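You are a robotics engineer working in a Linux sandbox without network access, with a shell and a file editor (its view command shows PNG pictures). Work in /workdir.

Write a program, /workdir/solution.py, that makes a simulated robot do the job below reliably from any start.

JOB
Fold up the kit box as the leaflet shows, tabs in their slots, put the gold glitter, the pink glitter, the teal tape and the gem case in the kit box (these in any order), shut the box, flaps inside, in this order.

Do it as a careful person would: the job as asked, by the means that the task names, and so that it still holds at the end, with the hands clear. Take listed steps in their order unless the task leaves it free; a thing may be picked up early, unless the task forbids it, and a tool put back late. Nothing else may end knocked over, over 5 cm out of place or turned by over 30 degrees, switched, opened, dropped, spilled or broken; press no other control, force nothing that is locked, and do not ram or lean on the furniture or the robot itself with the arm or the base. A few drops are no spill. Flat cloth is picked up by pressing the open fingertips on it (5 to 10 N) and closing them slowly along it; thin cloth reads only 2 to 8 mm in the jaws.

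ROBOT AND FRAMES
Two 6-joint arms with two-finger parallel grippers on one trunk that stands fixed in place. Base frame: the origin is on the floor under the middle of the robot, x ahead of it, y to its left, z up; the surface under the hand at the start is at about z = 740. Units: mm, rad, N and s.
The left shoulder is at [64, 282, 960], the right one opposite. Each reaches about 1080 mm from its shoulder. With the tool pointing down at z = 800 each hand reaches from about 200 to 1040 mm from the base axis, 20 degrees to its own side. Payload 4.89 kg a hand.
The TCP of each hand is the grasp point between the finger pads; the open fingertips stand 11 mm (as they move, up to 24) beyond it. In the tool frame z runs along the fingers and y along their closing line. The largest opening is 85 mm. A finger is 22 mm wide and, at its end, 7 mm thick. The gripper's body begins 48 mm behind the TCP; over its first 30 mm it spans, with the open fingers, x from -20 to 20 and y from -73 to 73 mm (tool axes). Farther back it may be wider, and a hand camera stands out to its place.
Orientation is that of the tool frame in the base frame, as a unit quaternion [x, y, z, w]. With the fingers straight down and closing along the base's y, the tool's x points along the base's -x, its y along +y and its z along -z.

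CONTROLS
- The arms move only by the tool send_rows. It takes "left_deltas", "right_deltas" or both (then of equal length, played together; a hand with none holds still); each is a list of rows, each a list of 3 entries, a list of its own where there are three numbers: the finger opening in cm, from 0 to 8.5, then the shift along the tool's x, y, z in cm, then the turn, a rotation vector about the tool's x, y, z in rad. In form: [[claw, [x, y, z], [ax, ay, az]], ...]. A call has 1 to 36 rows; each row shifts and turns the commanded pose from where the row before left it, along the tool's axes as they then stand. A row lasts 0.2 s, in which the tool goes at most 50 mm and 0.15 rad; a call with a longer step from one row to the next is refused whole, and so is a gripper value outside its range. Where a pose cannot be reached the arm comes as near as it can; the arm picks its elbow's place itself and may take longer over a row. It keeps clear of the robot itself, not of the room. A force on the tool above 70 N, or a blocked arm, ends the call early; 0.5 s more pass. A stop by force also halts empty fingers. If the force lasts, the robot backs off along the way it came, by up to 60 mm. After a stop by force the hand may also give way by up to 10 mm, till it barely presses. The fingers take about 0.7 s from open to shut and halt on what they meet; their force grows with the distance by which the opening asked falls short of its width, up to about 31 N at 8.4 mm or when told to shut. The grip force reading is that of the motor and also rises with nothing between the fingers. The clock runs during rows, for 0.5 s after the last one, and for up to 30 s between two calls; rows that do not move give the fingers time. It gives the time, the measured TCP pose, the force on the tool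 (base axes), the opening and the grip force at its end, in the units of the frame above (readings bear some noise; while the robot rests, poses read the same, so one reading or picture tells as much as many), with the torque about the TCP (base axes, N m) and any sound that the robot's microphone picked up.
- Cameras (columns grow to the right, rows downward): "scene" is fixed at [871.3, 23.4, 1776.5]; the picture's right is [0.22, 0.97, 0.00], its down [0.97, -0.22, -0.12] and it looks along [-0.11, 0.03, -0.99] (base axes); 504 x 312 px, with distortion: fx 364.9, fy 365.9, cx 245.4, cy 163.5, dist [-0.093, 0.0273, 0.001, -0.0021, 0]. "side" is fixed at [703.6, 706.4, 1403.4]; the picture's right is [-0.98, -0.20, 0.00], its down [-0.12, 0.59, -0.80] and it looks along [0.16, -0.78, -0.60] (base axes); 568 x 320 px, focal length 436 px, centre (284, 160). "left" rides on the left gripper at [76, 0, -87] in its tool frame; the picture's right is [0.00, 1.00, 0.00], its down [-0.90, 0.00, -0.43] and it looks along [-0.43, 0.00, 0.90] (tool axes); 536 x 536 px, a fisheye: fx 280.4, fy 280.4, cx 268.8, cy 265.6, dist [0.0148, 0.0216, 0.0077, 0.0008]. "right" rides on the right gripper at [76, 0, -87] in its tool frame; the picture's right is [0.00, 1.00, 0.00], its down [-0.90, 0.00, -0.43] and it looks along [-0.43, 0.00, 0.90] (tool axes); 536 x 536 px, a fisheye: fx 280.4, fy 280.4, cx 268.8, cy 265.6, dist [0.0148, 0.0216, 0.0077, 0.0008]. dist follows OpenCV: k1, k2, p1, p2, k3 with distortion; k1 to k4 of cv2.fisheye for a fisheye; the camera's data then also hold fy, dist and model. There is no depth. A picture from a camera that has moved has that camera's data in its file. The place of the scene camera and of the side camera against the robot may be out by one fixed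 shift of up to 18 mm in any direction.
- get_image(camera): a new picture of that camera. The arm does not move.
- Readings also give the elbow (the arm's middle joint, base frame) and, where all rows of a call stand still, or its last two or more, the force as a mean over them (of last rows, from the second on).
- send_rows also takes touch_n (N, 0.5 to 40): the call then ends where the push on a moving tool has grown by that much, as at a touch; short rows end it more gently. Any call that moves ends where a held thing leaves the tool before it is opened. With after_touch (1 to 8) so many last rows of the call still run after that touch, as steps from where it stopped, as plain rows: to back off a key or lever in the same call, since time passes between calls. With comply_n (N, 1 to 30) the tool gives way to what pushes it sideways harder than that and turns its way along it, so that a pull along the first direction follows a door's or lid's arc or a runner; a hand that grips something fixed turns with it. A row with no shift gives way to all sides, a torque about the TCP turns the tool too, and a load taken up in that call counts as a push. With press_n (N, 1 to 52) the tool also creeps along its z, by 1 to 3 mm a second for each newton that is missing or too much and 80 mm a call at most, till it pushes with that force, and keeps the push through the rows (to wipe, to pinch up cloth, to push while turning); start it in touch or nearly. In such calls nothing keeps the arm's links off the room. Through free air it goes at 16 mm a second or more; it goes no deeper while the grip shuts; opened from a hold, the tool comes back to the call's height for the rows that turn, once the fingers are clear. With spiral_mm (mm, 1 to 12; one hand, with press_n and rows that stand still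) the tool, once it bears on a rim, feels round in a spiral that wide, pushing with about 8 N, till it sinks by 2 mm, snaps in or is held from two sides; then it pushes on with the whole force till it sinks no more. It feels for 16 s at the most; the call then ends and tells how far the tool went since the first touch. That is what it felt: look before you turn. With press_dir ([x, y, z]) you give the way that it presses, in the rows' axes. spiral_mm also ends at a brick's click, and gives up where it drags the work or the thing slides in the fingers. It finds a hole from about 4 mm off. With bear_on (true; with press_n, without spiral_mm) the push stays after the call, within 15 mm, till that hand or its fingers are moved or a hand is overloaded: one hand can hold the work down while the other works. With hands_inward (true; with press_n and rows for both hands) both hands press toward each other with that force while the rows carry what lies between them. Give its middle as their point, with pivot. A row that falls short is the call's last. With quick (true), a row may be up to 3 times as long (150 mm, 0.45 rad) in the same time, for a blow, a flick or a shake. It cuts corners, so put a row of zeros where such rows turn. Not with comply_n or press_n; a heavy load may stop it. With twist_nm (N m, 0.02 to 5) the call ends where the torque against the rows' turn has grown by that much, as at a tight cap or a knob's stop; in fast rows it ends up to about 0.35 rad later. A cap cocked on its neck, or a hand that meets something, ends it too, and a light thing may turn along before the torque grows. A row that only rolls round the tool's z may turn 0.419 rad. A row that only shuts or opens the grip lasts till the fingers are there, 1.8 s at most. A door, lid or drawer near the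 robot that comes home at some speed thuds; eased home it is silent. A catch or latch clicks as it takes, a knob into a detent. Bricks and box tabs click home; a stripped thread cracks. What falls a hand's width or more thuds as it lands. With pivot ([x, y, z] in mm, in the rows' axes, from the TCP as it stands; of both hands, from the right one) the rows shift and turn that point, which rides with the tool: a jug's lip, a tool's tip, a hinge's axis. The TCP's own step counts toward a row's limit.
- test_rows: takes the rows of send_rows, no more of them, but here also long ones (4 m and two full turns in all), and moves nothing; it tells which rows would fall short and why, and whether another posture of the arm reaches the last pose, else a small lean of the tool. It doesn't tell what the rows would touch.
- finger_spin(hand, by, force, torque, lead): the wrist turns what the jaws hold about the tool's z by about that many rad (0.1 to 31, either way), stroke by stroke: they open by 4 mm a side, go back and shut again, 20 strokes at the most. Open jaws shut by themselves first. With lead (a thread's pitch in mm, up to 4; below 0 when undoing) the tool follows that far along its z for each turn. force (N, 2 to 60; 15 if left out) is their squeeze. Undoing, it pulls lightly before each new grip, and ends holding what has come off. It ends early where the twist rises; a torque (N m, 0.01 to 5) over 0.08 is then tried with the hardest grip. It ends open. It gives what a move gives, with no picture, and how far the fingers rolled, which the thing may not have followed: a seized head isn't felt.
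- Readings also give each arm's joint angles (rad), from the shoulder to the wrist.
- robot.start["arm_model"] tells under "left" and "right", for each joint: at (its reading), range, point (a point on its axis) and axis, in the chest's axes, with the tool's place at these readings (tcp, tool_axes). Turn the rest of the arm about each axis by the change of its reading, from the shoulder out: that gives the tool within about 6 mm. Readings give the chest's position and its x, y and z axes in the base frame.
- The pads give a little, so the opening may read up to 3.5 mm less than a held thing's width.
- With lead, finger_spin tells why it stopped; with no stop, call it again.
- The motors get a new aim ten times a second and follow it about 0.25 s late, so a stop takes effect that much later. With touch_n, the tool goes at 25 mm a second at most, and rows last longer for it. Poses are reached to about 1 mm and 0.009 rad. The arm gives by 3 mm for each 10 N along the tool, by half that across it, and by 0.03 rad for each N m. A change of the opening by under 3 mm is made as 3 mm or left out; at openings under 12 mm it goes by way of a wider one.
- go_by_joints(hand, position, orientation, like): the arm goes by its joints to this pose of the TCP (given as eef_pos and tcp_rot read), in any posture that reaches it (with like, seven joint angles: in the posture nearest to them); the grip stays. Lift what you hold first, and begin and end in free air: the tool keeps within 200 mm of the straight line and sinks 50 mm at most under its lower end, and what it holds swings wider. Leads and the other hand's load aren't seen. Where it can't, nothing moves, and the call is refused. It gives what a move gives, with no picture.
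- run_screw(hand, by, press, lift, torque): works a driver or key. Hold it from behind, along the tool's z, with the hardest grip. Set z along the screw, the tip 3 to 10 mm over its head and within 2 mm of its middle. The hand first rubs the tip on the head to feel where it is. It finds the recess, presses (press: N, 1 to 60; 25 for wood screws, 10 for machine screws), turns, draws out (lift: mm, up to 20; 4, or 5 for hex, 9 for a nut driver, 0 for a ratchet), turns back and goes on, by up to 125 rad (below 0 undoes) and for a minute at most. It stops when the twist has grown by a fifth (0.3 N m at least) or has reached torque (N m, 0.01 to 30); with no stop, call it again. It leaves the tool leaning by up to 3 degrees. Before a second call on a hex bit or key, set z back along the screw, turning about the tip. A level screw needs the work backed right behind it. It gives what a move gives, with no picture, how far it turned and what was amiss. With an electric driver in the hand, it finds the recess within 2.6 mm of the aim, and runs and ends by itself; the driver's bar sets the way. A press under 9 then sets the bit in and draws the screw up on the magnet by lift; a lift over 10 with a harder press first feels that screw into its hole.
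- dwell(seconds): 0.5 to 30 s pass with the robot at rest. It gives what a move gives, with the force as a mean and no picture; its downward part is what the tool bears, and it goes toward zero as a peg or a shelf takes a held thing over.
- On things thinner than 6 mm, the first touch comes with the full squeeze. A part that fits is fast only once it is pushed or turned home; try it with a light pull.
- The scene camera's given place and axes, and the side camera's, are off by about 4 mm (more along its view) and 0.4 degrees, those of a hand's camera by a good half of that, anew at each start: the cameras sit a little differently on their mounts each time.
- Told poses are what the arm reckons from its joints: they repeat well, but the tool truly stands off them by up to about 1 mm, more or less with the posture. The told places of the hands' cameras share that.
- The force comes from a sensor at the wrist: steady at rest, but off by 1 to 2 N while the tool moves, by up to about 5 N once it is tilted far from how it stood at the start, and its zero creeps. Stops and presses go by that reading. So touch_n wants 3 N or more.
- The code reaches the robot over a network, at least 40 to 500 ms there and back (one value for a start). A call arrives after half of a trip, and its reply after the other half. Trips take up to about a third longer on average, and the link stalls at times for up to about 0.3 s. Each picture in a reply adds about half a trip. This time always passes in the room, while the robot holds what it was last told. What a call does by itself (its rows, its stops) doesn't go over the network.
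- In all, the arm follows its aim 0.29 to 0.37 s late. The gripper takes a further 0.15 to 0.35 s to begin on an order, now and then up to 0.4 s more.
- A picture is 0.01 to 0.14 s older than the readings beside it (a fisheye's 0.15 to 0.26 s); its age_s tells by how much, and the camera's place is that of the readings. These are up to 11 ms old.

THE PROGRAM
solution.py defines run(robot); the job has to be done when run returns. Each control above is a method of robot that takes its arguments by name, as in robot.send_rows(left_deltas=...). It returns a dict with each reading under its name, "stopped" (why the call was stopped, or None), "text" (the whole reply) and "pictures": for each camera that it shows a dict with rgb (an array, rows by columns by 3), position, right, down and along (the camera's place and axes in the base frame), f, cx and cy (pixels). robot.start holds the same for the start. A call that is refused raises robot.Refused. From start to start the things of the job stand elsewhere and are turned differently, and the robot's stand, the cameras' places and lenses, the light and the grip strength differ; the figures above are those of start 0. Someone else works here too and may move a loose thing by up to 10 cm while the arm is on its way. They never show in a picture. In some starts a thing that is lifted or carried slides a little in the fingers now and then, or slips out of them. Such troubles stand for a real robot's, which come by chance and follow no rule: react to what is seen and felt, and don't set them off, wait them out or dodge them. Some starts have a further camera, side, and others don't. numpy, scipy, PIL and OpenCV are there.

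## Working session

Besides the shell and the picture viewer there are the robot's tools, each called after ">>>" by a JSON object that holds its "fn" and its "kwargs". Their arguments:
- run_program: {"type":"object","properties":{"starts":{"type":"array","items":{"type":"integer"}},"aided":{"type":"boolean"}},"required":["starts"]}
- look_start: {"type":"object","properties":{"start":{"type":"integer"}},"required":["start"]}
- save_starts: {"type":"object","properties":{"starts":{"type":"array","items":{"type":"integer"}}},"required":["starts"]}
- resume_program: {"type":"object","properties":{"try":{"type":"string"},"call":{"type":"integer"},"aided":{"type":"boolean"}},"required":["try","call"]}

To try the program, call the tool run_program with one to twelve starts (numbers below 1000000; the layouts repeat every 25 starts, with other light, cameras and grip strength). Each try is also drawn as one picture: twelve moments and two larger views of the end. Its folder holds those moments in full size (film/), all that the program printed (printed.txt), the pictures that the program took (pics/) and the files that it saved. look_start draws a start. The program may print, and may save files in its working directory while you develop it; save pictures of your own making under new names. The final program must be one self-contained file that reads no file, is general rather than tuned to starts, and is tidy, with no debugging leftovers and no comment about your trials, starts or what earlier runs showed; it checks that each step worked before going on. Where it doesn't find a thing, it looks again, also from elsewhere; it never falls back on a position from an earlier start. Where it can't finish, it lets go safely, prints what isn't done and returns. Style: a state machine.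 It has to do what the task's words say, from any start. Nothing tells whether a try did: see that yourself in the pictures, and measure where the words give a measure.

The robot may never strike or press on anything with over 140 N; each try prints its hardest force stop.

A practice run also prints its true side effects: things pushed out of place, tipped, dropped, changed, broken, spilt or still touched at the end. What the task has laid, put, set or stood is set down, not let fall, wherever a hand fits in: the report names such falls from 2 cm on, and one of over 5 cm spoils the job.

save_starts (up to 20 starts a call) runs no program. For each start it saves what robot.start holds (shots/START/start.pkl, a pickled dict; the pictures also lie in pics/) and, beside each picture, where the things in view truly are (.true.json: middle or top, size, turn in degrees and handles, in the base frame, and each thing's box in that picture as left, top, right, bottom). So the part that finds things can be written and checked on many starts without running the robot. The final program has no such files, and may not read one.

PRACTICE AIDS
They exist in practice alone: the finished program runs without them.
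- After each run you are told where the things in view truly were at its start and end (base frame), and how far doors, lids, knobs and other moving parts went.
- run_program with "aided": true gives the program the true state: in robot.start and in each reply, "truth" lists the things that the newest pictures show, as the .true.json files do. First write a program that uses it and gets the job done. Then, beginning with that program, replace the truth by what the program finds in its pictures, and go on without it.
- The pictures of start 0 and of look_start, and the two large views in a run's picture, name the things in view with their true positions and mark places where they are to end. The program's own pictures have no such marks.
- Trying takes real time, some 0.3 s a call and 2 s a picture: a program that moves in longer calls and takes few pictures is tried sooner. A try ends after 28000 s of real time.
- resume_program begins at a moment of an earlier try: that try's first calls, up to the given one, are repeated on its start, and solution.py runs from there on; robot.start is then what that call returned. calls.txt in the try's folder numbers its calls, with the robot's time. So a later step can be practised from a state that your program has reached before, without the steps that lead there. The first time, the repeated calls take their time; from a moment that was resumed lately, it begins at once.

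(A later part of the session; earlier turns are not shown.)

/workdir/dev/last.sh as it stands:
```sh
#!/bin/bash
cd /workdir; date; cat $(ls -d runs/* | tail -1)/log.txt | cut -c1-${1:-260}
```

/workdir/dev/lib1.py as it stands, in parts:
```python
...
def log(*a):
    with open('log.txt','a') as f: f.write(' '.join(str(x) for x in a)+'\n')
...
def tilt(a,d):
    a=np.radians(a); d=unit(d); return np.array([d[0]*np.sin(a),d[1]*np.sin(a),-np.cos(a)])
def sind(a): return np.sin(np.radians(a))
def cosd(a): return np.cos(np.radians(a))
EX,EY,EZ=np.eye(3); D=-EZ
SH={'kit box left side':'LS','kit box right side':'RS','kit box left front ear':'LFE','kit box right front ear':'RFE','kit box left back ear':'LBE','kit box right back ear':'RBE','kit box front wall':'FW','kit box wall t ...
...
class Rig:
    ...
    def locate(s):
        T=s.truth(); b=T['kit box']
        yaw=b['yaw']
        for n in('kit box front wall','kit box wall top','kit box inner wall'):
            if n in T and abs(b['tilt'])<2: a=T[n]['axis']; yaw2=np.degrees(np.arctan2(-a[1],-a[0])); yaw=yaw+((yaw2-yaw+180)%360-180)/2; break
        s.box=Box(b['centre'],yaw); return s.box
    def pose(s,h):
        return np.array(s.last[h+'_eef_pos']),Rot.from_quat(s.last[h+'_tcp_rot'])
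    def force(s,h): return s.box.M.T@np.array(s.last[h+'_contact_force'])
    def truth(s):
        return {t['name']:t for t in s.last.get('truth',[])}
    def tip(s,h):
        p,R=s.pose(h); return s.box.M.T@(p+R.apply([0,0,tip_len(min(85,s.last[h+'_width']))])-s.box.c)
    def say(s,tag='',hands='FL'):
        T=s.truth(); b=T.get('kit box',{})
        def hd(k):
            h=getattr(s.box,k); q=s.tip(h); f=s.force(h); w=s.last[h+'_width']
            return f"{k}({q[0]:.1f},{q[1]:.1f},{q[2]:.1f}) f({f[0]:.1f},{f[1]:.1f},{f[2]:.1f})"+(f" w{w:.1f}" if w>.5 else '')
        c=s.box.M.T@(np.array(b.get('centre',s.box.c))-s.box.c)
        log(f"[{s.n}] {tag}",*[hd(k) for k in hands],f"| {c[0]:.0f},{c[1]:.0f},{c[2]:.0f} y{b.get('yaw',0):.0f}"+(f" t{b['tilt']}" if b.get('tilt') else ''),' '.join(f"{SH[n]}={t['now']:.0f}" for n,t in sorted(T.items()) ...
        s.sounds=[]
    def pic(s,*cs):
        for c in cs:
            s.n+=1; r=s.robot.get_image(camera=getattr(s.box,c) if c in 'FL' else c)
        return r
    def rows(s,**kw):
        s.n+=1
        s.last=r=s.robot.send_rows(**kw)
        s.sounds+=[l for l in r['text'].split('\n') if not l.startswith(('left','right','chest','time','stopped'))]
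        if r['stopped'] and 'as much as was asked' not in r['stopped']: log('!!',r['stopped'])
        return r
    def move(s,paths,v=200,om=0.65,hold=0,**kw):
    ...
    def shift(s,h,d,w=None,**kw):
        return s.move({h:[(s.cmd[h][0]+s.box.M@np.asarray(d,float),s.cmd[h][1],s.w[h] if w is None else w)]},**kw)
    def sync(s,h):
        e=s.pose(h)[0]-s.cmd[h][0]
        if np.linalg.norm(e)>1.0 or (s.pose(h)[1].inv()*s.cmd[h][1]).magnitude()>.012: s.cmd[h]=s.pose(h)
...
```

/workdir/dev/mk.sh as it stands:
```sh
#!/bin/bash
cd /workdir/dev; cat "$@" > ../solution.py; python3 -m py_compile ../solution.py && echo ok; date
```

```bash
cd /workdir; cat dev/cam.py; ls runs; ls runs/013_start0; cat runs/013_start0/calls.txt; cat runs/013_start0/log.txt | cut -c1-260
```

```text
import numpy as np, cv2, json
from PIL import Image
def load(path):
    c=json.load(open(path[:-4]+'.json')); c={k:(np.array(v) if isinstance(v,list) else v) for k,v in c.items()}
    c['rgb']=np.array(Image.open(path).convert('RGB')); return c
def project(c,P):
    d=np.asarray(P,float)-c['position']; x,y,z=d@c['right'],d@c['down'],d@c['along']
    if c.get('model')=='fisheye':
        r=np.hypot(x,y)+1e-9; t=np.arctan2(r,z); k=c['dist']; t2=t*t
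        s=t*(1+t2*(k[0]+t2*(k[1]+t2*(k[2]+t2*k[3]))))/r; u,v=x*s,y*s
    else:
        z=np.maximum(z,1e-3); u,v=x/z,y/z
        if 'dist' in c:
            k1,k2,p1,p2,k3=c['dist']; r2=u*u+v*v; g=1+r2*(k1+r2*(k2+r2*k3))
            u,v=u*g+2*p1*u*v+p2*(r2+2*u*u),v*g+p1*(r2+2*v*v)+2*p2*u*v
    return np.stack([c['cx']+c['f']*u,c['cy']+c.get('fy',c['f'])*v],-1)
def rect(c,cen,yaw,xr,yr,z,s):
    a=np.radians(yaw); X,Y=np.meshgrid(np.arange(xr[0],xr[1],1/s),np.arange(yr[0],yr[1],1/s),indexing='ij')
    P=np.stack([cen[0]+X*np.cos(a)-Y*np.sin(a),cen[1]+X*np.sin(a)+Y*np.cos(a),np.full(X.shape,z)],-1)
    uv=project(c,P).astype(np.float32); return cv2.remap(c['rgb'],uv[...,0],uv[...,1],cv2.INTER_CUBIC)
003_start0
004_start0
005_start0
006_start0
007_start0
008_start0
009_start0
010_start0
011_start0
012_start0
013_start0
calls.txt
film
film.png
log.txt
pics
printed.txt
solution.py
1 3.9 s send_rows
2 5.6 s send_rows
3 9.2 s send_rows
4 10.8 s send_rows
5 12.7 s send_rows
6 15.4 s send_rows
7 17.1 s send_rows
8 21.6 s send_rows
9 32.1 s dwell
10 33.8 s send_rows
11 35.1 s send_rows
12 36.2 s send_rows
13 37.5 s send_rows
14 39.2 s send_rows
15 42.3 s send_rows
16 44.2 s send_rows
17 46.1 s send_rows
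18 48.8 s send_rows
19 50.4 s send_rows
20 54.9 s send_rows
21 65.5 s dwell
22 67.2 s send_rows
23 68.5 s send_rows
24 69.5 s send_rows
25 70.8 s send_rows
26 72.5 s send_rows
27 72.6 s get_image
28 75.3 s send_rows
29 77.8 s send_rows
30 80.7 s send_rows
31 89.2 s dwell
32 90.9 s send_rows
33 92.2 s send_rows
34 94.4 s send_rows
35 96.9 s send_rows
36 100.0 s send_rows
37 108.5 s dwell
38 110.2 s send_rows
39 111.5 s send_rows
40 111.5 s get_image
41 111.6 s get_image
[2] pin F(-129.6,-166.1,242.4) f(0.4,0.5,0.2) w85.3 L(17.7,15.1,7.6) f(-12.1,2.4,38.1) | 0,0,1 y-3   
[5] edge F(-143.5,-5.7,0.5) f(-15.7,-0.6,4.8) L(21.1,14.7,7.4) f(-0.8,-1.2,38.2) | 4,0,1 y-3   
[6] lifted F(-131.8,-5.2,27.4) f(-0.2,-0.0,-0.1) L(21.5,14.7,7.5) f(-0.9,-1.0,39.0) | 4,0,1 y-3   
[7] let go F(-156.1,-5.2,1.1) f(0.2,-0.1,0.4) L(21.5,14.8,7.5) f(-0.8,-1.6,38.3) | 4,0,1 y-3   
[8] swept 147 F(-64.1,-5.6,26.4) f(-5.1,-1.7,6.8) L(23.1,15.1,7.6) f(3.1,-0.5,39.2) | 6,0,1 y-3 LBE=-9 LFE=-9 LS=139  
[11] released F(-127.3,-5.3,101.6) f(0.2,0.1,0.4) L(23.1,15.1,7.6) f(2.8,0.0,39.4) | 6,0,1 y-3 LS=83  
[12] unpin F(-126.8,-5.0,101.0) f(0.4,0.4,0.2) L(17.5,14.6,13.0) f(0.1,-1.3,0.5) | 5,0,1 y-3 LS=83  
[14] pin F(-132.4,-5.5,101.8) f(0.5,0.2,0.0) L(-17.5,15.1,7.5) f(-10.4,2.8,37.9) | 0,0,1 y-3 LS=83  
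[17] edge F(146.8,-7.5,4.5) f(27.6,0.1,0.4) L(-18.2,14.5,7.3) f(-13.8,1.8,41.4) | -1,-1,1 y-3 LS=83 RS=5  
[18] lifted F(136.4,-7.5,31.3) f(12.0,-2.7,4.3) L(-18.4,14.5,7.3) f(-13.1,1.3,40.3) | -1,-1,1 y-3 LS=83 RS=39  
[19] let go F(155.5,-5.9,0.7) f(0.1,0.1,0.0) L(-18.1,14.4,7.3) f(-12.1,0.8,40.1) | -1,-1,1 y-3 LS=83 RS=14  
[20] swept 147 F(68.2,-6.5,27.5) f(8.3,1.2,5.2) L(-17.8,14.3,7.3) f(-10.9,0.4,40.2) | 0,-1,1 y-3 LS=83 RBE=-11 RFE=-11 RS=140  
[23] released F(130.1,-6.2,101.6) f(0.8,0.0,-0.5) L(-17.2,14.2,7.3) f(-9.5,-0.2,40.2) | 0,-2,1 y-3 LS=83 RBE=-5 RFE=-5 RS=84  
[24] unpin F(130.8,-6.3,100.5) f(0.1,0.3,0.1) L(-17.9,15.1,16.4) f(0.1,-0.6,0.7) | 0,-1,1 y-3 LS=83 RBE=-5 RFE=-5 RS=84  
[26] pin F(130.4,-4.9,101.1) f(-0.1,0.3,0.0) L(0.0,44.6,7.7) f(-6.6,0.5,24.5) | 0,0,1 y-3 LS=83 RBE=-5 RFE=-5 RS=84  
[29] ear 60 F(-62.1,-93.5,17.3) f(0.2,-1.0,0.1) L(0.8,44.5,7.5) f(-5.4,-0.0,25.0) | 1,-1,1 y-3 LFE=62 LS=91 RBE=-5 RS=84  
[30] ear 150 F(-53.1,-35.5,18.6) f(0.7,-0.2,-0.1) L(0.9,44.4,7.5) f(-4.7,0.1,25.3) | 1,-1,1 y-3 LFE=147 LS=81 RBE=-5 RS=84  
[33] released F(-60.3,-90.7,84.7) f(0.2,0.2,-0.6) L(1.2,44.5,7.5) f(-3.9,-0.0,25.0) | 2,-1,1 y-3 LFE=88 LS=81 RBE=-5 RS=84  
[35] ear 60 F(62.7,-94.3,17.6) f(1.0,-0.6,-0.3) L(1.3,44.4,7.5) f(-3.9,-0.5,24.9) | 2,-1,1 y-3 LS=81 RBE=-5 RFE=63 RS=92  
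[36] ear 150 F(53.6,-36.1,18.2) f(0.2,-0.5,0.0) L(1.6,44.3,7.4) f(-3.3,-0.4,24.8) | 2,-1,1 y-4 LFE=88 LS=81 RBE=-5 RFE=145 RS=83  
[39] released F(60.5,-90.6,84.7) f(0.4,-0.4,-0.2) L(1.8,44.3,7.4) f(-2.6,-0.8,24.9) | 2,-1,1 y-4 LS=81 RBE=-5 RFE=85 RS=81  
```

View /workdir/runs/013_start0/film.png

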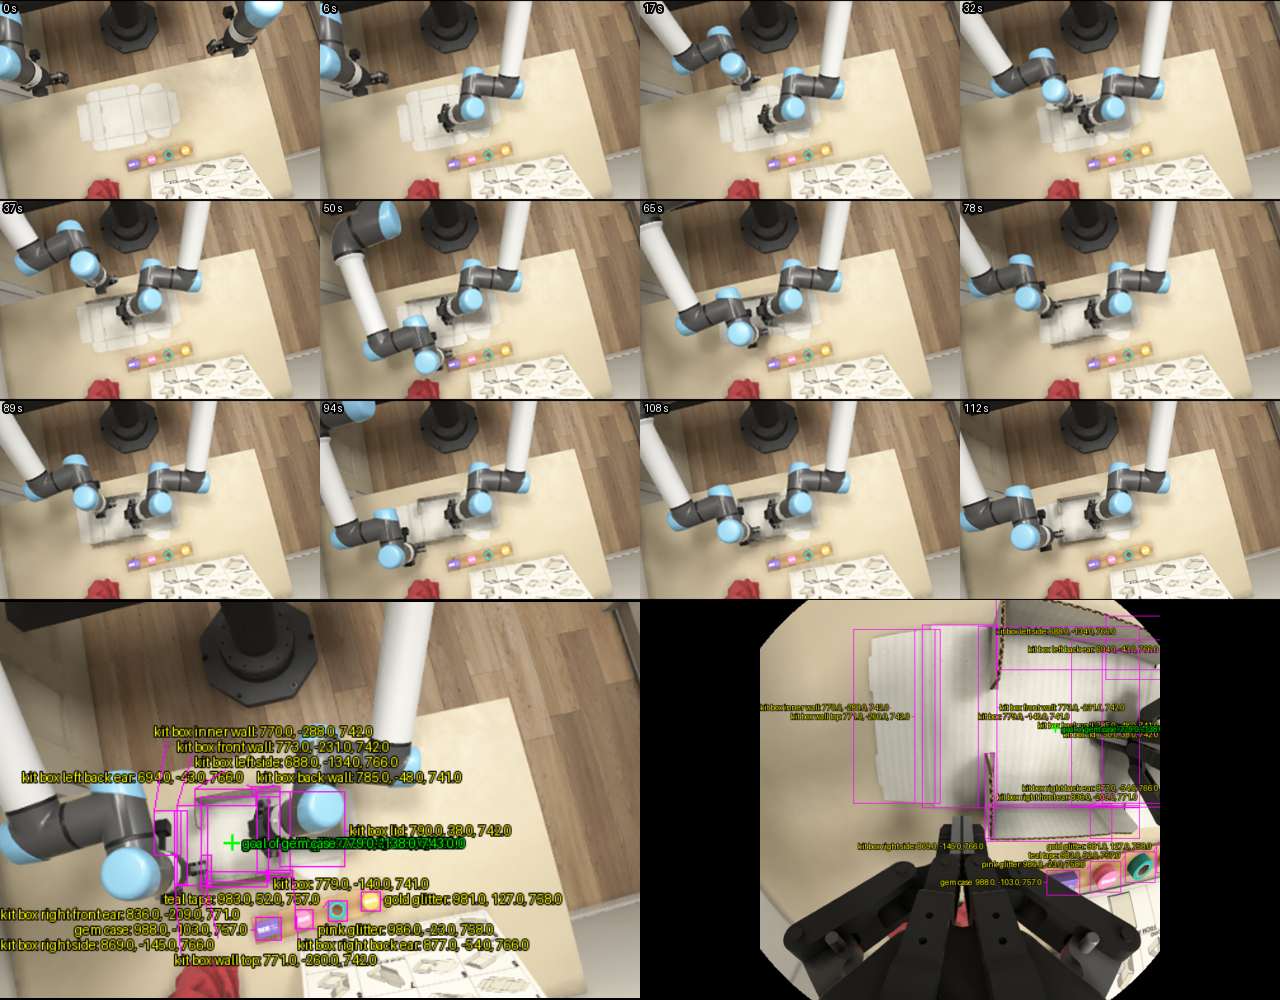

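View /workdir/start0/pics/000_side.png

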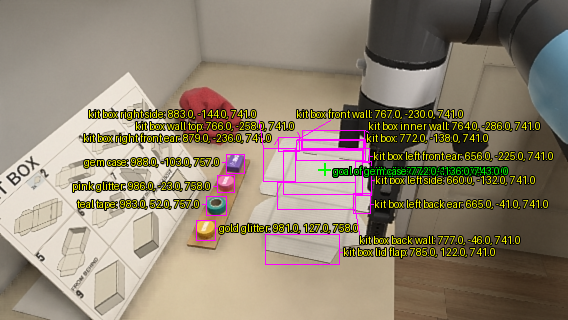

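```bash
cd /workdir/dev; cat > p2.py <<'EOF'

def raise_edge(g,h,H,u,Lp,xdir,N,rise,high=90):
    b=g.box; H=np.array([*H,0.])
    def at(r,z): return b.at(H+u*(r+11)+EZ*z,D,xdir)
    g.move({h:[at(Lp+8,high),at(Lp+8,5)]},hold=1); g.sync(h)
    g.move({h:[at(Lp+8,-4)]},v=8,touch_n=3); z0=g.tip(h)[2]+0.2
    g.move({h:[at(Lp+8,z0+.5),at(Lp+2,z0+.2)]},v=25)
    R=g.cmd[h][1].inv(); k=int(rise/2)
    g.rows(**{h+'_deltas':[[0,[0,0,0],[0,0,0]]]*6+[[0,(R.apply(EZ)*.2).tolist(),[0,0,0]]]*k},press_n=N,press_dir=R.apply(b.M@-u).tolist()); g.cmd[h]=g.pose(h); g.say('lifted')
    return z0
EOF
cat > e5.py <<'EOF'
def run(robot):
    g=Rig(robot); b=g.box; F,L=b.F,b.L; g.holder=L
    H=(0,-66.5); u=-EY; Lp=104
    z0=raise_edge(g,F,H,u,Lp,-EY,11,44)
    g.pic('side')
    def at(y,z): return b.at([0,y-11,z],D,-EY)
    g.move({F:[at(-66.5-Lp*cosd(a)-1+3*(a<40),Lp*sind(a)-np.interp(a,[25,50],[0,12])) for a in np.linspace(28,88,7)]},v=45,hold=1); g.say('up')
    g.pic('side')
    g.move({F:[at(-66.5-Lp*cosd(a)-1,Lp*sind(a)-12) for a in np.linspace(88,50,4)]+[at(-190,60)]},v=100,hold=1); g.say('back')
    def U(y,z,w): return b.at([0,y-w/2,z],D,-EX,w)     # y: the leading finger's inner face
    g.move({F:[U(-190,60,44)]},hold=1)
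    g.move({F:[U(-66.5-Lp*cosd(a)-9,Lp*sind(a)-11,44) for a in np.linspace(40,90,6)]},v=60,hold=1); g.say('up')
    g.move({F:[U(-63+38*sind(a)-7-4*cosd(a),53+40*cosd(a),44) for a in np.linspace(0,45,4)]},v=40,hold=1); g.say('over 45')
    g.pic('side')
    g.move({F:[U(-63+38*sind(a)-7-4*cosd(a),53+40*cosd(a),44) for a in np.linspace(45,88,4)]},v=40,hold=1); g.say('over 90')
    g.pic('side')
    for y,z,w in((-34,42,38),(-38,30,32),(-44,20,25),(-50,14,19)):
        g.move({F:[U(y,z,w)]},v=25,hold=2); g.say('down')
    g.pic('side')
    g.move({F:[b.at([0,-63,13],D,-EX,12)]},v=25,hold=2); g.say('pinch')
    g.w[F]=0; g.shift(F,[0,0,0],hold=3); g.say('shut')
    g.shift(F,[0,0,0],w=30,hold=3); g.shift(F,[0,0,90],hold=1); g.say('off')
    g.pic('side','F')
EOF
./mk.sh lib1.py p2.py e5.py
```

```text
ok
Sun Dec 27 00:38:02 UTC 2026
```

>>> {"fn": "resume_program", "kwargs": {"try": "013_start0", "call": 41, "aided": true}}

```text
start 0: the program ran to its end; ended at 157 s after 25 calls; force stops 0; side effects: kb box is still touched; picture: runs/014_start0/film.png
truly, at the start (base frame, mm): kit box middle [772.0, -138.0, 741.0], turned -3.0 degrees; gold glitter middle [981.0, 127.0, 758.0], turned -88.0 degrees; kit box inside top [772.0, -136.0, 743.0], turned -3.0 degrees; pink glitter middle [986.0, -23.0, 758.0], turned -88.0 degrees; teal tape middle [983.0, 52.0, 757.0], turned -88.0 degrees; gem case middle [988.0, -103.0, 757.0], turned -88.0 degrees; kit box left front ear middle [656.0, -225.0, 741.0], turned to -0.0 degrees (shut 90.0, open 0.0); kit box inner wall middle [764.0, -286.0, 741.0], turned to -0.0 degrees (shut 90.0, open 0.0); kit box wall top middle [766.0, -258.0, 741.0], turned to -0.0 degrees (shut 90.0, open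 0.0); kit box front wall middle [767.0, -230.0, 741.0], turned to -0.0 degrees (shut 90.0, open 0.0); kit box left side middle [660.0, -132.0, 741.0], turned to -0.0 degrees (shut 90.0, open 0.0); kit box right front ear middle [879.0, -236.0, 741.0], turned to -0.0 degrees (shut 90.0, open 0.0); kit box left back ear middle [665.0, -41.0, 741.0], turned to 0.0 degrees (shut 90.0, open 0.0); kit box back wall middle [777.0, -46.0, 741.0], turned to -0.0 degrees (shut 90.0, open 0.0); kit box lid flap middle [785.0, 122.0, 741.0], turned to 0.0 degrees (shut 90.0, open 0.0); kit box right side middle [883.0, -144.0, 741.0], turned to -0.0 degrees (shut 90.0, open 0.0)
truly, at the end (base frame, mm): kit box middle [780.0, -139.0, 741.0], turned -4.0 degrees; gold glitter middle [981.0, 127.0, 758.0], turned -88.0 degrees; kit box inside top [780.0, -137.0, 743.0], turned -4.0 degrees; pink glitter middle [986.0, -23.0, 758.0], turned -88.0 degrees; teal tape middle [983.0, 52.0, 757.0], turned -88.0 degrees; gem case middle [988.0, -103.0, 757.0], turned -88.0 degrees; kit box back wall middle [785.0, -47.0, 741.0], turned to 0.2 degrees (shut 90.0, open 0.0); kit box left back ear middle [695.0, -42.0, 766.0], turned to -0.4 degrees (shut 90.0, open 0.0); kit box right back ear middle [878.0, -54.0, 766.0], turned to -5.1 degrees (shut 90.0, open 0.0); kit box left side middle [689.0, -133.0, 766.0], turned to 80.7 degrees (shut 90.0, open 0.0); kit box right side middle [870.0, -144.0, 766.0], turned to 81.3 degrees (shut 90.0, open 0.0); kit box left front ear middle [714.0, -199.0, 771.0], turned to 87.5 degrees (shut 90.0, open 0.0); kit box right front ear middle [837.0, -208.0, 771.0], turned to 85.3 degrees (shut 90.0, open 0.0); kit box lid middle [791.0, 39.0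, 742.0], turned to -0.2 degrees (shut 90.0, open 0.0); kit box front wall middle [774.0, -230.0, 742.0], turned to 0.1 degrees (shut 90.0, open 0.0); kit box wall top middle [772.0, -259.0, 742.0], turned to -0.2 degrees (shut 90.0, open 0.0)
truly, parts that move: kit box left front ear turns from 90 (shut) to 0 (open) degrees: -0 at the start, -11.6 to 147.7 on the way, 87.5 at the end; kit box inner wall turns from 90 (shut) to 0 (open) degrees: -0 at the start, -0.1 to -0 on the way, -0.1 at the end; kit box wall top turns from 90 (shut) to 0 (open) degrees: -0 at the start, -0.2 to -0 on the way, -0.2 at the end; kit box front wall turns from 90 (shut) to 0 (open) degrees: -0 at the start, -0 to 0.1 on the way, 0.1 at the end; kit box left side turns from 90 (shut) to 0 (open) degrees: -0 at the start, -0 to 140.1 on the way, 80.7 at the end; kit box right front ear turns from 90 (shut) to 0 (open) degrees: -0 at the start, -17.1 to 144.7 on the way, 85.3 at the end; kit box left back ear turns from 90 (shut) to 0 (open) degrees: 0 at the start, -11.5 to 0.1 on the way, -0.4 at the end; kit box back wall turns from 90 (shut) to 0 (open) degrees: -0 at the start, -0 to 0.2 on the way, 0.2 at the end
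```

```bash
/workdir/dev/last.sh
```

```text
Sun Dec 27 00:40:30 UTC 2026
[4] lifted F(0.3,-154.9,43.9) f(0.5,0.2,-0.3) L(-0.3,46.4,7.5) f(-0.8,0.8,24.0) | -0,2,1 y-4 LFE=88 LS=81 RBE=-5 RFE=85 RS=81  
[6] up F(-0.2,-81.0,91.2) f(0.6,-0.2,0.1) L(-0.2,46.3,7.5) f(-0.5,0.4,24.1) | -0,1,1 y-4 LFE=88 LS=81 RBE=-5 RFE=85 RS=81  
[8] back F(-0.3,-200.9,60.2) f(0.5,0.4,-0.2) L(-0.2,46.3,7.5) f(-0.6,1.3,23.8) | -0,1,1 y-4 LFE=88 LS=81 RBE=-5 RFE=85 RS=81  
[10] up F(-0.4,-97.0,91.6) f(0.3,0.1,-0.2) w44.5 L(-0.1,46.2,7.5) f(-0.5,0.2,24.0) | -0,1,1 y-4 LFE=88 LS=81 RBE=-5 RFE=85 RS=81  
[11] over 45 F(-0.3,-67.8,79.6) f(0.3,0.0,0.0) w44.5 L(-0.1,46.2,7.5) f(-0.2,-0.0,24.1) | -0,1,1 y-4 LFE=88 LS=81 RBE=-5 RFE=85 RS=81  
[13] over 90 F(-0.2,-54.4,53.4) f(0.3,0.0,0.1) w44.5 L(-0.1,46.2,7.5) f(-0.1,0.3,24.1) | -0,1,1 y-4 LFE=88 LS=81 RBE=-5 RFE=85 RS=81  
[15] down F(-0.1,-53.2,40.4) f(0.5,0.1,0.6) w38.4 L(-0.1,46.2,7.5) f(-0.4,0.3,24.0) | -0,1,1 y-4 LFE=88 LS=81 RBE=-5 RFE=85 RS=81  
[16] down F(-0.0,-54.2,28.6) f(0.5,-0.1,0.0) w32.3 L(-0.1,46.1,7.5) f(-0.0,0.2,24.1) | -0,1,1 y-4 LFE=88 LS=81 RBE=-5 RFE=85 RS=81  
[17] down F(-0.6,-56.4,19.0) f(0.2,0.1,0.4) w25.2 L(-0.1,46.1,7.5) f(-0.1,0.1,23.7) | -0,1,1 y-4 LFE=88 LS=81 RBE=-5 RFE=85 RS=81  
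[18] down F(-1.0,-59.3,12.4) f(0.4,0.4,0.1) w19.0 L(-0.1,46.1,7.5) f(-0.1,-0.0,23.9) | 1,1,1 y-4 LFE=88 LS=81 RBE=-5 RFE=85 RS=81  
[20] pinch F(-0.4,-62.4,11.9) f(0.2,0.2,0.1) w12.2 L(-0.1,46.1,7.5) f(0.3,0.2,24.0) | 1,1,1 y-4 LFE=88 LS=81 RBE=-5 RFE=85 RS=81  
[21] shut F(0.2,-62.6,12.1) f(0.2,0.3,0.0) L(-0.1,46.1,7.5) f(-0.1,-0.1,24.0) | 1,1,1 y-4 LFE=88 LS=81 RBE=-5 RFE=85 RS=81  
[23] off F(-0.7,-62.8,102.2) f(0.3,0.4,0.0) w29.9 L(-0.1,46.1,7.5) f(-0.0,0.2,23.9) | 1,1,1 y-4 LFE=88 LS=81 RBE=-5 RFE=85 RS=81  
```

```bash
cd /workdir/dev; cat > e5.py <<'EOF'
def run(robot):
    g=Rig(robot); b=g.box; F,L=b.F,b.L; g.holder=L
    H=np.array([0,-66.5,0]); u=-EY; Lp=104; h=F
    def at(r,z): return b.at(H+u*(r+11)+EZ*z,D,-EY)
    def say(tag):
        T=g.truth(); g.say(tag,'F'); log('    ',[(SH[n],t['now']) for n,t in T.items() if SH.get(n) in('FW','WT','IW')],g.last[h+'_moment'],np.degrees((g.cmd[h][1].inv()*g.pose(h)[1]).as_rotvec()))
    g.move({h:[at(Lp+8,90),at(Lp+8,5)]},hold=1); g.sync(h); say('above')
    g.move({h:[at(Lp+8,-4)]},v=8,touch_n=3); z0=g.tip(h)[2]; say('touch')
    g.pic('F')
    for r in(3,0,-2,-4,-6,-8,-10):
        g.move({h:[at(Lp+r,z0)]},v=20,hold=1); say(f'push {r}')
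    g.pic('F','side')
    for z in(1,2,3,5,7,10,14):
        g.move({h:[at(Lp-10,z0+z)]},v=10,hold=1); say(f'rise {z}')
    g.pic('F','side')
EOF
./mk.sh lib1.py p2.py e5.py
```

```text
ok
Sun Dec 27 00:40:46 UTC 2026
```

>>> {"fn": "resume_program", "kwargs": {"try": "013_start0", "call": 41, "aided": true}}

```text
start 0: the program ran to its end; ended at 134 s after 21 calls; force stops 0; side effects: kb box is still touched; kb box inner is still touched; picture: runs/015_start0/film.png
truly, at the start (base frame, mm): kit box middle [772.0, -138.0, 741.0], turned -3.0 degrees; gold glitter middle [981.0, 127.0, 758.0], turned -88.0 degrees; kit box inside top [772.0, -136.0, 743.0], turned -3.0 degrees; pink glitter middle [986.0, -23.0, 758.0], turned -88.0 degrees; teal tape middle [983.0, 52.0, 757.0], turned -88.0 degrees; gem case middle [988.0, -103.0, 757.0], turned -88.0 degrees; kit box left front ear middle [656.0, -225.0, 741.0], turned to -0.0 degrees (shut 90.0, open 0.0); kit box inner wall middle [764.0, -286.0, 741.0], turned to -0.0 degrees (shut 90.0, open 0.0); kit box wall top middle [766.0, -258.0, 741.0], turned to -0.0 degrees (shut 90.0, open 0.0); kit box front wall middle [767.0, -230.0, 741.0], turned to -0.0 degrees (shut 90.0, open 0.0); kit box left side middle [660.0, -132.0, 741.0], turned to -0.0 degrees (shut 90.0, open 0.0); kit box right front ear middle [879.0, -236.0, 741.0], turned to -0.0 degrees (shut 90.0, open 0.0); kit box left back ear middle [665.0, -41.0, 741.0], turned to 0.0 degrees (shut 90.0, open 0.0); kit box back wall middle [777.0, -46.0, 741.0], turned to -0.0 degrees (shut 90.0, open 0.0); kit box lid flap middle [785.0, 122.0, 741.0], turned to 0.0 degrees (shut 90.0, open 0.0); kit box right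 side middle [883.0, -144.0, 741.0], turned to -0.0 degrees (shut 90.0, open 0.0)
truly, at the end (base frame, mm): kit box middle [780.0, -135.0, 741.0], turned -4.0 degrees; gold glitter middle [981.0, 127.0, 758.0], turned -88.0 degrees; kit box inside top [780.0, -133.0, 743.0], turned -4.0 degrees; pink glitter middle [986.0, -23.0, 758.0], turned -88.0 degrees; teal tape middle [983.0, 52.0, 757.0], turned -88.0 degrees; gem case middle [988.0, -103.0, 757.0], turned -88.0 degrees; kit box inner wall middle [771.0, -282.0, 750.0], turned to 4.4 degrees (shut 90.0, open 0.0); kit box back wall middle [786.0, -44.0, 741.0], turned to 0.3 degrees (shut 90.0, open 0.0); kit box wall top middle [772.0, -255.0, 745.0], turned to 4.8 degrees (shut 90.0, open 0.0); kit box front wall middle [774.0, -227.0, 743.0], turned to 2.9 degrees (shut 90.0, open 0.0); kit box left back ear middle [695.0, -38.0, 766.0], turned to -0.4 degrees (shut 90.0, open 0.0); kit box right back ear middle [878.0, -50.0, 766.0], turned to -5.1 degrees (shut 90.0, open 0.0); kit box left side middle [690.0, -129.0, 766.0], turned to 80.7 degrees (shut 90.0, open 0.0); kit box right side middle [870.0, -141.0, 766.0], turned to 81.3 degrees (shut 90.0, open 0.0); kit box lid middle [791.0, 43.0, 742.0], turned to -0.3 degrees (shut 90.0, open 0.0); kit box right front ear middle [837.0, -204.0, 771.0], turned to 85.3 degrees (shut 90.0, open 0.0)
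truly, parts that move: kit box left front ear turns from 90 (shut) to 0 (open) degrees: -0 at the start, -0 to 87.6 on the way, 87.6 at the end; kit box inner wall turns from 90 (shut) to 0 (open) degrees: -0 at the start, -0 to 4.4 on the way, 4.4 at the end; kit box wall top turns from 90 (shut) to 0 (open) degrees: -0 at the start, -0 to 4.8 on the way, 4.8 at the end; kit box front wall turns from 90 (shut) to 0 (open) degrees: -0 at the start, -0 to 2.9 on the way, 2.9 at the end; kit box left side turns from 90 (shut) to 0 (open) degrees: -0 at the start, -0 to 80.7 on the way, 80.7 at the end; kit box right front ear turns from 90 (shut) to 0 (open) degrees: -0 at the start, -0 to 85.4 on the way, 85.3 at the end; kit box left back ear turns from 90 (shut) to 0 (open) degrees: 0 at the start, -0.4 to 0 on the way, -0.4 at the end; kit box back wall turns from 90 (shut) to 0 (open) degrees: -0 at the start, -0 to 0.3 on the way, 0.3 at the end
```

```bash
/workdir/dev/last.sh | sed 's/LFE.*//'
```

```text
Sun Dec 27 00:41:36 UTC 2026
[1] above F(-0.4,-189.9,5.6) f(0.6,0.2,0.2) | 0,0,1 y-4 
     [('IW', -0.0), ('WT', -0.0), ('FW', -0.0)] [-0.03, 0.07, 0.0] [ 0.2 -0.   0.3]
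[2] touch F(0.1,-190.0,-0.2) f(0.9,0.3,1.6) | 0,0,1 y-4 
     [('IW', -0.0), ('WT', -0.0), ('FW', -0.0)] [-0.06, -0.04, -0.02] [0. 0. 0.]
[4] push 3 F(-0.3,-184.1,-0.2) f(0.4,-1.0,1.6) | 0,0,1 y-4 LS=81 RBE=-5 RFE=85 RS=81  
     [('IW', -0.0), ('WT', -0.0), ('FW', -0.0)] [0.01, 0.05, -0.02] [-0.3  0.  -0.2]
[5] push 0 F(-0.3,-182.6,0.1) f(1.4,-2.7,1.2) | 0,0,1 y-4 LS=81 RBE=-5 RFE=85 RS=81  
     [('IW', -0.0), ('WT', -0.0), ('FW', -0.0)] [-0.07, 0.07, -0.02] [-0.3  0.2 -0.2]
[6] push -2 F(-0.2,-182.4,0.1) f(0.2,-7.0,1.6) | 0,0,1 y-4 LS=81 RBE=-5 RFE=85 RS=81  
     [('IW', -0.0), ('WT', -0.0), ('FW', -0.0)] [-0.17, 0.07, -0.01] [-0.3  0.3 -0.2]
[7] push -4 F(0.1,-181.8,-0.1) f(0.2,-10.9,1.6) | -0,1,1 y-3 LS=81 RBE=-5 RFE=85 RS=81  
     [('IW', -0.0), ('WT', -0.0), ('FW', -0.0)] [-0.23, 0.13, -0.01] [-0.4  0.6 -0.1]
[8] push -6 F(0.1,-181.1,0.3) f(0.8,-12.7,2.1) | -0,2,1 y-4 LS=81 RBE=-5 RFE=85 RS=81  
     [('IW', 0.0), ('WT', -0.0), ('FW', -0.0)] [-0.32, 0.12, -0.02] [-0.3  0.7 -0.2]
[9] push -8 F(0.0,-180.0,0.2) f(0.7,-15.3,1.4) | 1,3,1 y-4 LS=81 RBE=-5 RFE=85 RS=81  
     [('IW', 0.0), ('WT', -0.0), ('FW', -0.0)] [-0.34, 0.07, -0.01] [-0.3  0.8 -0.1]
[10] push -10 F(0.3,-178.9,-0.1) f(0.4,-17.6,1.5) | 1,4,1 y-4 LS=81 RBE=-5 RFE=85 RS=81  
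     [('IW', 0.0), ('WT', -0.0), ('FW', -0.0)] [-0.38, 0.08, -0.01] [-0.3  1.   0. ]
[13] rise 1 F(0.3,-178.5,0.1) f(0.8,-16.9,-0.1) | 1,4,1 y-4 LS=81 RBE=-5 RFE=85 RS=81  
     [('IW', 0.0), ('WT', 0.0), ('FW', 0.0)] [-0.41, 0.04, -0.01] [-0.3  1.   0. ]
[14] rise 2 F(0.1,-178.1,1.4) f(0.6,-17.5,0.0) | 1,4,1 y-4 LS=81 RBE=-5 RFE=85 RS=81  
     [('IW', 0.2), ('WT', 0.3), ('FW', 0.4)] [-0.36, 0.06, 0.0] [-0.3  1.   0. ]
[15] rise 3 F(0.4,-177.9,2.9) f(1.1,-15.6,0.3) | 1,5,1 y-4 LS=81 RBE=-5 RFE=85 RS=81  
     [('IW', 0.6), ('WT', 0.7), ('FW', 0.7)] [-0.28, 0.05, -0.02] [-0.4  0.9  0. ]
[16] rise 5 F(0.0,-177.6,4.1) f(0.7,-15.4,0.1) | 1,5,1 y-4 LS=81 RBE=-5 RFE=85 RS=81  
     [('IW', 1.2), ('WT', 1.4), ('FW', 0.9)] [-0.3, -0.01, -0.01] [-0.4  0.9  0. ]
[17] rise 7 F(0.2,-177.4,6.6) f(1.2,-15.0,0.4) | 1,5,1 y-4 IW=2 LS=81 RBE=-5 RFE=85 RS=81 WT=2  
     [('IW', 2.3), ('WT', 2.5), ('FW', 1.2)] [-0.35, 0.08, -0.01] [-0.4  0.9  0. ]
[18] rise 10 F(-0.1,-177.1,9.1) f(1.1,-14.4,0.5) | 1,5,1 y-4 IW=3 LS=81 RBE=-5 RFE=85 RS=81 WT=4  
     [('IW', 3.4), ('WT', 3.7), ('FW', 1.4)] [-0.37, 0.08, -0.02] [-0.3  0.8  0. ]
[19] rise 14 F(-0.1,-176.6,13.5) f(1.9,-12.0,0.6) | 1,5,1 y-4 FW=3 IW=4 LS=81 RBE=-5 RFE=85 RS=81 WT=5  
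     [('IW', 4.4), ('WT', 4.8), ('FW', 2.9)] [-0.31, 0.06, -0.03] [-0.2  0.7 -0.2]
```

```bash
cd /workdir/dev; cat > e5.py <<'EOF'
def run(robot):
    g=Rig(robot); b=g.box; F,L=b.F,b.L; g.holder=L; h=F
    u=-EX; Lp=50
    def trial(mode,dz,N=14):
        b=g.locate(); H=np.array([-86.5,-5,0])
        def at(r,z):
            if mode=='x': return b.at(H+u*(r+12)+EZ*z,D,-EX)
            if mode=='back': return b.at(H+u*(r+7)+EZ*z,D,-EY)
            w=70; zz=tilt(6,-u)
            return b.at(H+u*(r-w/2*cosd(6))+EZ*(z+(w/2+7)*sind(6)),zz,-EY,w)
        g.move({h:[at(Lp+9,25),at(Lp+9,4)]},hold=2); g.sync(h)
        p0=g.tip(h)[2]
        g.move({h:[at(Lp+9,-6)]},v=8,touch_n=3); z0=4+g.tip(h)[2]-p0
        z0=g.tip(h)[2]-(0 if mode!='pad' else 42*sind(6))
        f0=g.force(h)
        g.move({h:[at(Lp+9,z0+dz),at(Lp-3,z0+dz)]},v=25,hold=1); r=Lp-3
        for i in range(3):
            f=(g.force(h)-f0)@u
            if f>N-1.5: break
            r-=min(5,(N-f)/1.7); g.move({h:[at(r,z0+dz)]},v=25,hold=1)
        g.say(f'{mode} dz={dz} z0={z0:.1f} r={r:.1f}','F'); log('     rot',np.degrees((g.cmd[h][1].inv()*g.pose(h)[1]).as_rotvec())); za=g.tip(h)[2]
        g.move({h:[at(r-.3,z0+dz+5),at(r-1,z0+dz+11)]},v=20,hold=1)
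        a=g.truth()['kit box left side']['now']
        g.say(f'   rose {g.tip(h)[2]-za:.1f} edge {50*sind(a):.1f}','F')
        g.move({h:[at(Lp+9,z0+12),at(Lp+9,25)]},v=100)
    g.move({h:[b.at([-150,-5,90])]})
    for mode in('x','back','pad'):
        for dz in(-.3,.7,1.5): trial(mode,dz)
EOF
./mk.sh lib1.py p2.py e5.py
```

```text
ok
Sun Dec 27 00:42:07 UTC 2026
```

>>> {"fn": "resume_program", "kwargs": {"try": "013_start0", "call": 2, "aided": true}}

```text
start 0: the program ran to its end; ended at 96 s after 60 calls; force stops 0; side effects: kb box is still touched; picture: runs/016_start0/film.png
truly, at the start (base frame, mm): kit box middle [772.0, -138.0, 741.0], turned -3.0 degrees; gold glitter middle [981.0, 127.0, 758.0], turned -88.0 degrees; kit box inside top [772.0, -136.0, 743.0], turned -3.0 degrees; pink glitter middle [986.0, -23.0, 758.0], turned -88.0 degrees; teal tape middle [983.0, 52.0, 757.0], turned -88.0 degrees; gem case middle [988.0, -103.0, 757.0], turned -88.0 degrees; kit box left front ear middle [656.0, -225.0, 741.0], turned to -0.0 degrees (shut 90.0, open 0.0); kit box inner wall middle [764.0, -286.0, 741.0], turned to -0.0 degrees (shut 90.0, open 0.0); kit box wall top middle [766.0, -258.0, 741.0], turned to -0.0 degrees (shut 90.0, open 0.0); kit box front wall middle [767.0, -230.0, 741.0], turned to -0.0 degrees (shut 90.0, open 0.0); kit box left side middle [660.0, -132.0, 741.0], turned to -0.0 degrees (shut 90.0, open 0.0); kit box right front ear middle [879.0, -236.0, 741.0], turned to -0.0 degrees (shut 90.0, open 0.0); kit box left back ear middle [665.0, -41.0, 741.0], turned to 0.0 degrees (shut 90.0, open 0.0); kit box back wall middle [777.0, -46.0, 741.0], turned to -0.0 degrees (shut 90.0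, open 0.0); kit box lid flap middle [785.0, 122.0, 741.0], turned to 0.0 degrees (shut 90.0, open 0.0); kit box right side middle [883.0, -144.0, 741.0], turned to -0.0 degrees (shut 90.0, open 0.0)
truly, at the end (base frame, mm): kit box middle [778.0, -139.0, 741.0], turned -2.0 degrees; gold glitter middle [981.0, 127.0, 758.0], turned -88.0 degrees; kit box inside top [778.0, -137.0, 743.0], turned -2.0 degrees; pink glitter middle [986.0, -23.0, 758.0], turned -88.0 degrees; teal tape middle [983.0, 52.0, 757.0], turned -88.0 degrees; gem case middle [988.0, -103.0, 757.0], turned -88.0 degrees; kit box left side middle [666.0, -134.0, 741.0], turned to 0.1 degrees (shut 90.0, open 0.0); kit box back wall middle [782.0, -47.0, 741.0], turned to 0.2 degrees (shut 90.0, open 0.0); kit box left front ear middle [662.0, -226.0, 742.0], turned to -0.0 degrees (shut 90.0, open 0.0); kit box right side middle [889.0, -144.0, 742.0], turned to 0.2 degrees (shut 90.0, open 0.0); kit box left back ear middle [670.0, -43.0, 742.0], turned to 0.2 degrees (shut 90.0, open 0.0); kit box right back ear middle [893.0, -52.0, 742.0], turned to 0.2 degrees (shut 90.0, open 0.0); kit box front wall middle [774.0, -231.0, 742.0], turned to -0.0 degrees (shut 90.0, open 0.0); kit box wall top middle [773.0, -259.0, 742.0], turned to -0.0 degrees (shut 90.0, open 0.0); kit box lid middle [786.0, 39.0, 742.0], turned to -0.1 degrees (shut 90.0, open 0.0); kit box right front ear middle [885.0, -236.0, 742.0], turned to -0.0 degrees (shut 90.0, open 0.0)
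truly, parts that move: kit box left front ear turns from 90 (shut) to 0 (open) degrees: -0 at the start, -0 to -0 on the way, -0 at the end; kit box inner wall turns from 90 (shut) to 0 (open) degrees: -0 at the start, -0 to -0 on the way, -0 at the end; kit box wall top turns from 90 (shut) to 0 (open) degrees: -0 at the start, -0 to -0 on the way, -0 at the end; kit box front wall turns from 90 (shut) to 0 (open) degrees: -0 at the start, -0 to -0 on the way, -0 at the end; kit box left side turns from 90 (shut) to 0 (open) degrees: -0 at the start, -0 to 12.1 on the way, 0.1 at the end; kit box right front ear turns from 90 (shut) to 0 (open) degrees: -0 at the start, -0 to -0 on the way, -0 at the end; kit box left back ear turns from 90 (shut) to 0 (open) degrees: 0 at the start, 0 to 0.2 on the way, 0.2 at the end; kit box back wall turns from 90 (shut) to 0 (open) degrees: -0 at the start, -0 to 0.2 on the way, 0.2 at the end
```

```bash
/workdir/dev/last.sh
```

```text
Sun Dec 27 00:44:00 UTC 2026
[6] x dz=-0.3 z0=-0.2 r=40.8 F(-144.2,-5.7,-0.4) f(-13.7,-1.2,5.1) | 3,0,1 y-3   
     rot [0.1 0.3 0. ]
[7]    rose 9.0 edge 8.8 F(-142.7,-5.9,8.6) f(-10.1,-0.8,-0.8) | 3,0,1 y-3 LS=10  
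[12] x dz=0.7 z0=-0.0 r=42.0 F(-146.7,-5.2,0.3) f(-16.1,-0.8,2.8) | 0,-1,1 y-3   
     rot [ 0.   1.1 -0.4]
[13]    rose 9.8 edge 9.6 F(-145.0,-5.3,10.1) f(-13.2,0.0,-0.6) | 1,-1,1 y-3 LS=11  
[18] x dz=1.5 z0=-0.0 r=42.0 F(-146.9,-5.4,1.0) f(-17.5,-0.9,3.4) | 0,0,1 y-3   
     rot [0.  1.1 0. ]
[19]    rose 10.1 edge 10.1 F(-145.4,-5.5,11.1) f(-14.4,-0.2,0.0) | 0,0,1 y-3 LS=12  
[24] back dz=-0.3 z0=-0.0 r=42.0 F(-141.1,-5.3,-0.0) f(-14.8,0.0,4.4) | 0,0,1 y-3   
     rot [-0.9  0.3 -0.2]
[25]    rose 8.5 edge 8.8 F(-140.1,-5.3,8.5) f(-12.6,0.5,-0.5) | 0,0,1 y-3 LS=10  
[30] back dz=0.7 z0=-0.0 r=42.0 F(-141.0,-5.0,-0.0) f(-14.1,-0.4,1.2) | 0,0,1 y-3   
     rot [-0.7  0.3 -0.2]
[31]    rose 9.8 edge 10.0 F(-140.0,-5.1,9.8) f(-12.0,-0.1,-0.5) | 0,0,1 y-3 LS=12  
[38] back dz=1.5 z0=-0.1 r=32.0 F(-126.5,-5.3,2.9) f(-1.5,1.0,3.5) | 0,0,1 y-3   
     rot [0.1 0.1 0.4]
[39]    rose 9.1 edge 0.1 F(-125.0,-4.9,12.0) f(0.4,-0.2,0.0) | 0,0,1 y-3   
[44] pad dz=-0.3 z0=-0.4 r=42.0 F(-99.6,-4.9,3.5) f(-14.8,-0.3,1.3) w72.4 | 0,0,1 y-3   
     rot [-1.  -0.1  0. ]
[45]    rose 10.2 edge 10.3 F(-98.4,-4.7,13.7) f(-15.5,-0.6,0.4) w72.4 | 0,0,1 y-2 LS=12  
[50] pad dz=0.7 z0=-0.2 r=42.0 F(-99.7,-4.9,4.0) f(-13.4,-0.6,1.7) w72.4 | 0,0,1 y-2   
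     rot [-0.8  0.1 -0.3]
[51]    rose 10.5 edge 10.5 F(-98.1,-4.9,14.5) f(-13.2,-1.0,0.0) w72.1 | 0,0,1 y-2 LS=12  
[58] pad dz=1.5 z0=-0.3 r=32.0 F(-84.2,-5.0,6.5) f(-1.0,1.4,2.5) w70.4 | 0,0,1 y-2   
     rot [-0.1 -0.  -0.2]
[59]    rose 9.4 edge 0.1 F(-82.8,-5.3,15.9) f(0.3,0.4,-0.2) w70.0 | 0,0,1 y-2   
```

```bash
cd /workdir/dev; cat > p2.py <<'EOF'

def lift_edge(g,h,H,u,Lp,xdir,top=32,N=17,high=90,extra=2.5):
    """returns the crease's place as felt, and the table's height"""
    b=g.box; H=np.array([*H,0.])
    def at(r,z): return b.at(H+u*(r+12)+EZ*z,D,xdir)
    g.move({h:[at(Lp+9,high),at(Lp+9,5)]},hold=1); g.sync(h); f0=g.force(h)
    g.move({h:[at(Lp+9,-5)]},v=8,touch_n=3); z0=g.tip(h)[2]
    r=Lp-4; g.move({h:[at(Lp+9,z0-.6),at(r,z0-.6)]},v=25,hold=1)
    for i in range(5):
        f=(g.force(h)-f0)@u
        if f>N-1.5: break
        r-=min(5,(N-f)/1.7); g.move({h:[at(r,z0-.6)]},v=25,hold=1)
    g.say(f'edge r={r:.1f} z0={z0:.1f}'); t=g.tip(h); e=(t-H)@u-12; dz=t[2]-z0
    g.move({h:[at(r-Lp*(1-cosd(a))-extra*min(1,a/25),z0+Lp*sind(a)-(Lp-r)*.25*sind(a)) for a in np.linspace(0,top,7)[1:]]},v=25,hold=1); g.say('lifted')
    g.move({h:[at(Lp+9,z0+Lp*sind(top)),at(Lp+9,z0+1.5)]},v=100,hold=1); g.say('let go')
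    return H+u*(e-Lp)
EOF
cat > e5.py <<'EOF'
def run(robot):
    g=Rig(robot); b=g.box; F,L=b.F,b.L; g.holder=L
    H=lift_edge(g,F,(0,-120),-EY,50.5,-EY,top=50); log(H); y0=H[1]+53.5-1
    def at(y,z): return b.at([0,y-11,z],D,-EY)
    A=[10,20,30,40,50,60,70,80]; R=[99,96,94,93,92,92,92,92]
    for i in(0,4):
        g.move({F:[at(y0-r*cosd(a),min(72,r*sind(a)-12)) for a,r in zip(A[i:i+4],R[i:i+4])]},v=45,hold=1); g.say('up')
    g.move({F:[at(y0+14,72)]},v=45,hold=1); g.say('over')
    g.pic('side')
    g.move({F:[at(y0-75,72)]},v=100,hold=1); g.say('back')
    def U(y,z,w): return b.at([0,y0+66.5+y-w/2,z],D,-EX,w)     # y: the leading finger's inner face
    g.move({F:[U(-150,72,44)]},hold=1)
    g.move({F:[U(-70,76,44)]},v=60,hold=1); g.say('up')
    g.move({F:[U(-50,74,44)]},v=40,hold=1); g.say('over 45')
    g.pic('side')
    g.move({F:[U(-38,66,44),U(-32,55,44)]},v=40,hold=1); g.say('over 90')
    g.pic('side')
    for y,z,w in((-34,42,38),(-38,30,32),(-44,20,25),(-50,14,19)):
        g.move({F:[U(y,z,w)]},v=25,hold=2); g.say('down')
    g.pic('side')
    g.move({F:[U(-57,13,12)]},v=25,hold=2); g.say('pinch')
    g.w[F]=0; g.shift(F,[0,0,0],hold=3); g.say('shut')
    g.shift(F,[0,0,0],w=30,hold=3); g.shift(F,[0,0,90],hold=1); g.say('off')
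    g.pic('side','F')
EOF
./mk.sh lib1.py p2.py e5.py
```

```text
ok
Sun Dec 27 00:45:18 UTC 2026
```

>>> {"fn": "resume_program", "kwargs": {"try": "013_start0", "call": 41, "aided": true}}

```text
start 0: the program ran to its end; ended at 160 s after 29 calls; force stops 0; side effects: kb box is still touched; picture: runs/017_start0/film.png
truly, at the start (base frame, mm): kit box middle [772.0, -138.0, 741.0], turned -3.0 degrees; gold glitter middle [981.0, 127.0, 758.0], turned -88.0 degrees; kit box inside top [772.0, -136.0, 743.0], turned -3.0 degrees; pink glitter middle [986.0, -23.0, 758.0], turned -88.0 degrees; teal tape middle [983.0, 52.0, 757.0], turned -88.0 degrees; gem case middle [988.0, -103.0, 757.0], turned -88.0 degrees; kit box left front ear middle [656.0, -225.0, 741.0], turned to -0.0 degrees (shut 90.0, open 0.0); kit box inner wall middle [764.0, -286.0, 741.0], turned to -0.0 degrees (shut 90.0, open 0.0); kit box wall top middle [766.0, -258.0, 741.0], turned to -0.0 degrees (shut 90.0, open 0.0); kit box front wall middle [767.0, -230.0, 741.0], turned to -0.0 degrees (shut 90.0, open 0.0); kit box left side middle [660.0, -132.0, 741.0], turned to -0.0 degrees (shut 90.0, open 0.0); kit box right front ear middle [879.0, -236.0, 741.0], turned to -0.0 degrees (shut 90.0, open 0.0); kit box left back ear middle [665.0, -41.0, 741.0], turned to 0.0 degrees (shut 90.0, open 0.0); kit box back wall middle [777.0, -46.0, 741.0], turned to -0.0 degrees (shut 90.0, open 0.0); kit box lid flap middle [785.0, 122.0, 741.0], turned to 0.0 degrees (shut 90.0, open 0.0); kit box right side middle [883.0, -144.0, 741.0], turned to -0.0 degrees (shut 90.0, open 0.0)
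truly, at the end (base frame, mm): kit box middle [780.0, -138.0, 741.0], turned -4.0 degrees; gold glitter middle [981.0, 127.0, 758.0], turned -88.0 degrees; kit box inside top [780.0, -136.0, 743.0], turned -4.0 degrees; pink glitter middle [986.0, -23.0, 758.0], turned -88.0 degrees; teal tape middle [983.0, 52.0, 757.0], turned -88.0 degrees; gem case middle [988.0, -103.0, 757.0], turned -88.0 degrees; kit box back wall middle [786.0, -46.0, 742.0], turned to 0.4 degrees (shut 90.0, open 0.0); kit box inner wall middle [775.0, -215.0, 799.0], turned to 71.1 degrees (shut 90.0, open 0.0); kit box wall top middle [774.0, -236.0, 784.0], turned to 28.3 degrees (shut 90.0, open 0.0); kit box left back ear middle [696.0, -41.0, 766.0], turned to -0.4 degrees (shut 90.0, open 0.0); kit box right back ear middle [877.0, -53.0, 766.0], turned to -5.0 degrees (shut 90.0, open 0.0); kit box left side middle [691.0, -132.0, 766.0], turned to 83.4 degrees (shut 90.0, open 0.0); kit box right side middle [869.0, -144.0, 767.0], turned to 84.7 degrees (shut 90.0, open 0.0); kit box front wall middle [775.0, -220.0, 761.0], turned to 51.9 degrees (shut 90.0, open 0.0); kit box left front ear middle [716.0, -198.0, 770.0], turned to 87.6 degrees (shut 90.0, open 0.0); kit box right front ear middle [835.0, -207.0, 769.0], turned to 85.4 degrees (shut 90.0, open 0.0)
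truly, parts that move: kit box left front ear turns from 90 (shut) to 0 (open) degrees: -0 at the start, -0 to 90 on the way, 87.6 at the end; kit box inner wall turns from 90 (shut) to 0 (open) degrees: -0 at the start, -0 to 121.6 on the way, 71.1 at the end; kit box wall top turns from 90 (shut) to 0 (open) degrees: -0 at the start, -0.3 to 58.1 on the way, 28.3 at the end; kit box front wall turns from 90 (shut) to 0 (open) degrees: -0 at the start, -0.2 to 90.5 on the way, 51.9 at the end; kit box left side turns from 90 (shut) to 0 (open) degrees: -0 at the start, -0 to 87.7 on the way, 83.4 at the end; kit box right front ear turns from 90 (shut) to 0 (open) degrees: -0 at the start, -0 to 90 on the way, 85.4 at the end; kit box left back ear turns from 90 (shut) to 0 (open) degrees: 0 at the start, -0.4 to 0 on the way, -0.4 at the end; kit box back wall turns from 90 (shut) to 0 (open) degrees: -0 at the start, -0 to 0.4 on the way, 0.4 at the end
```

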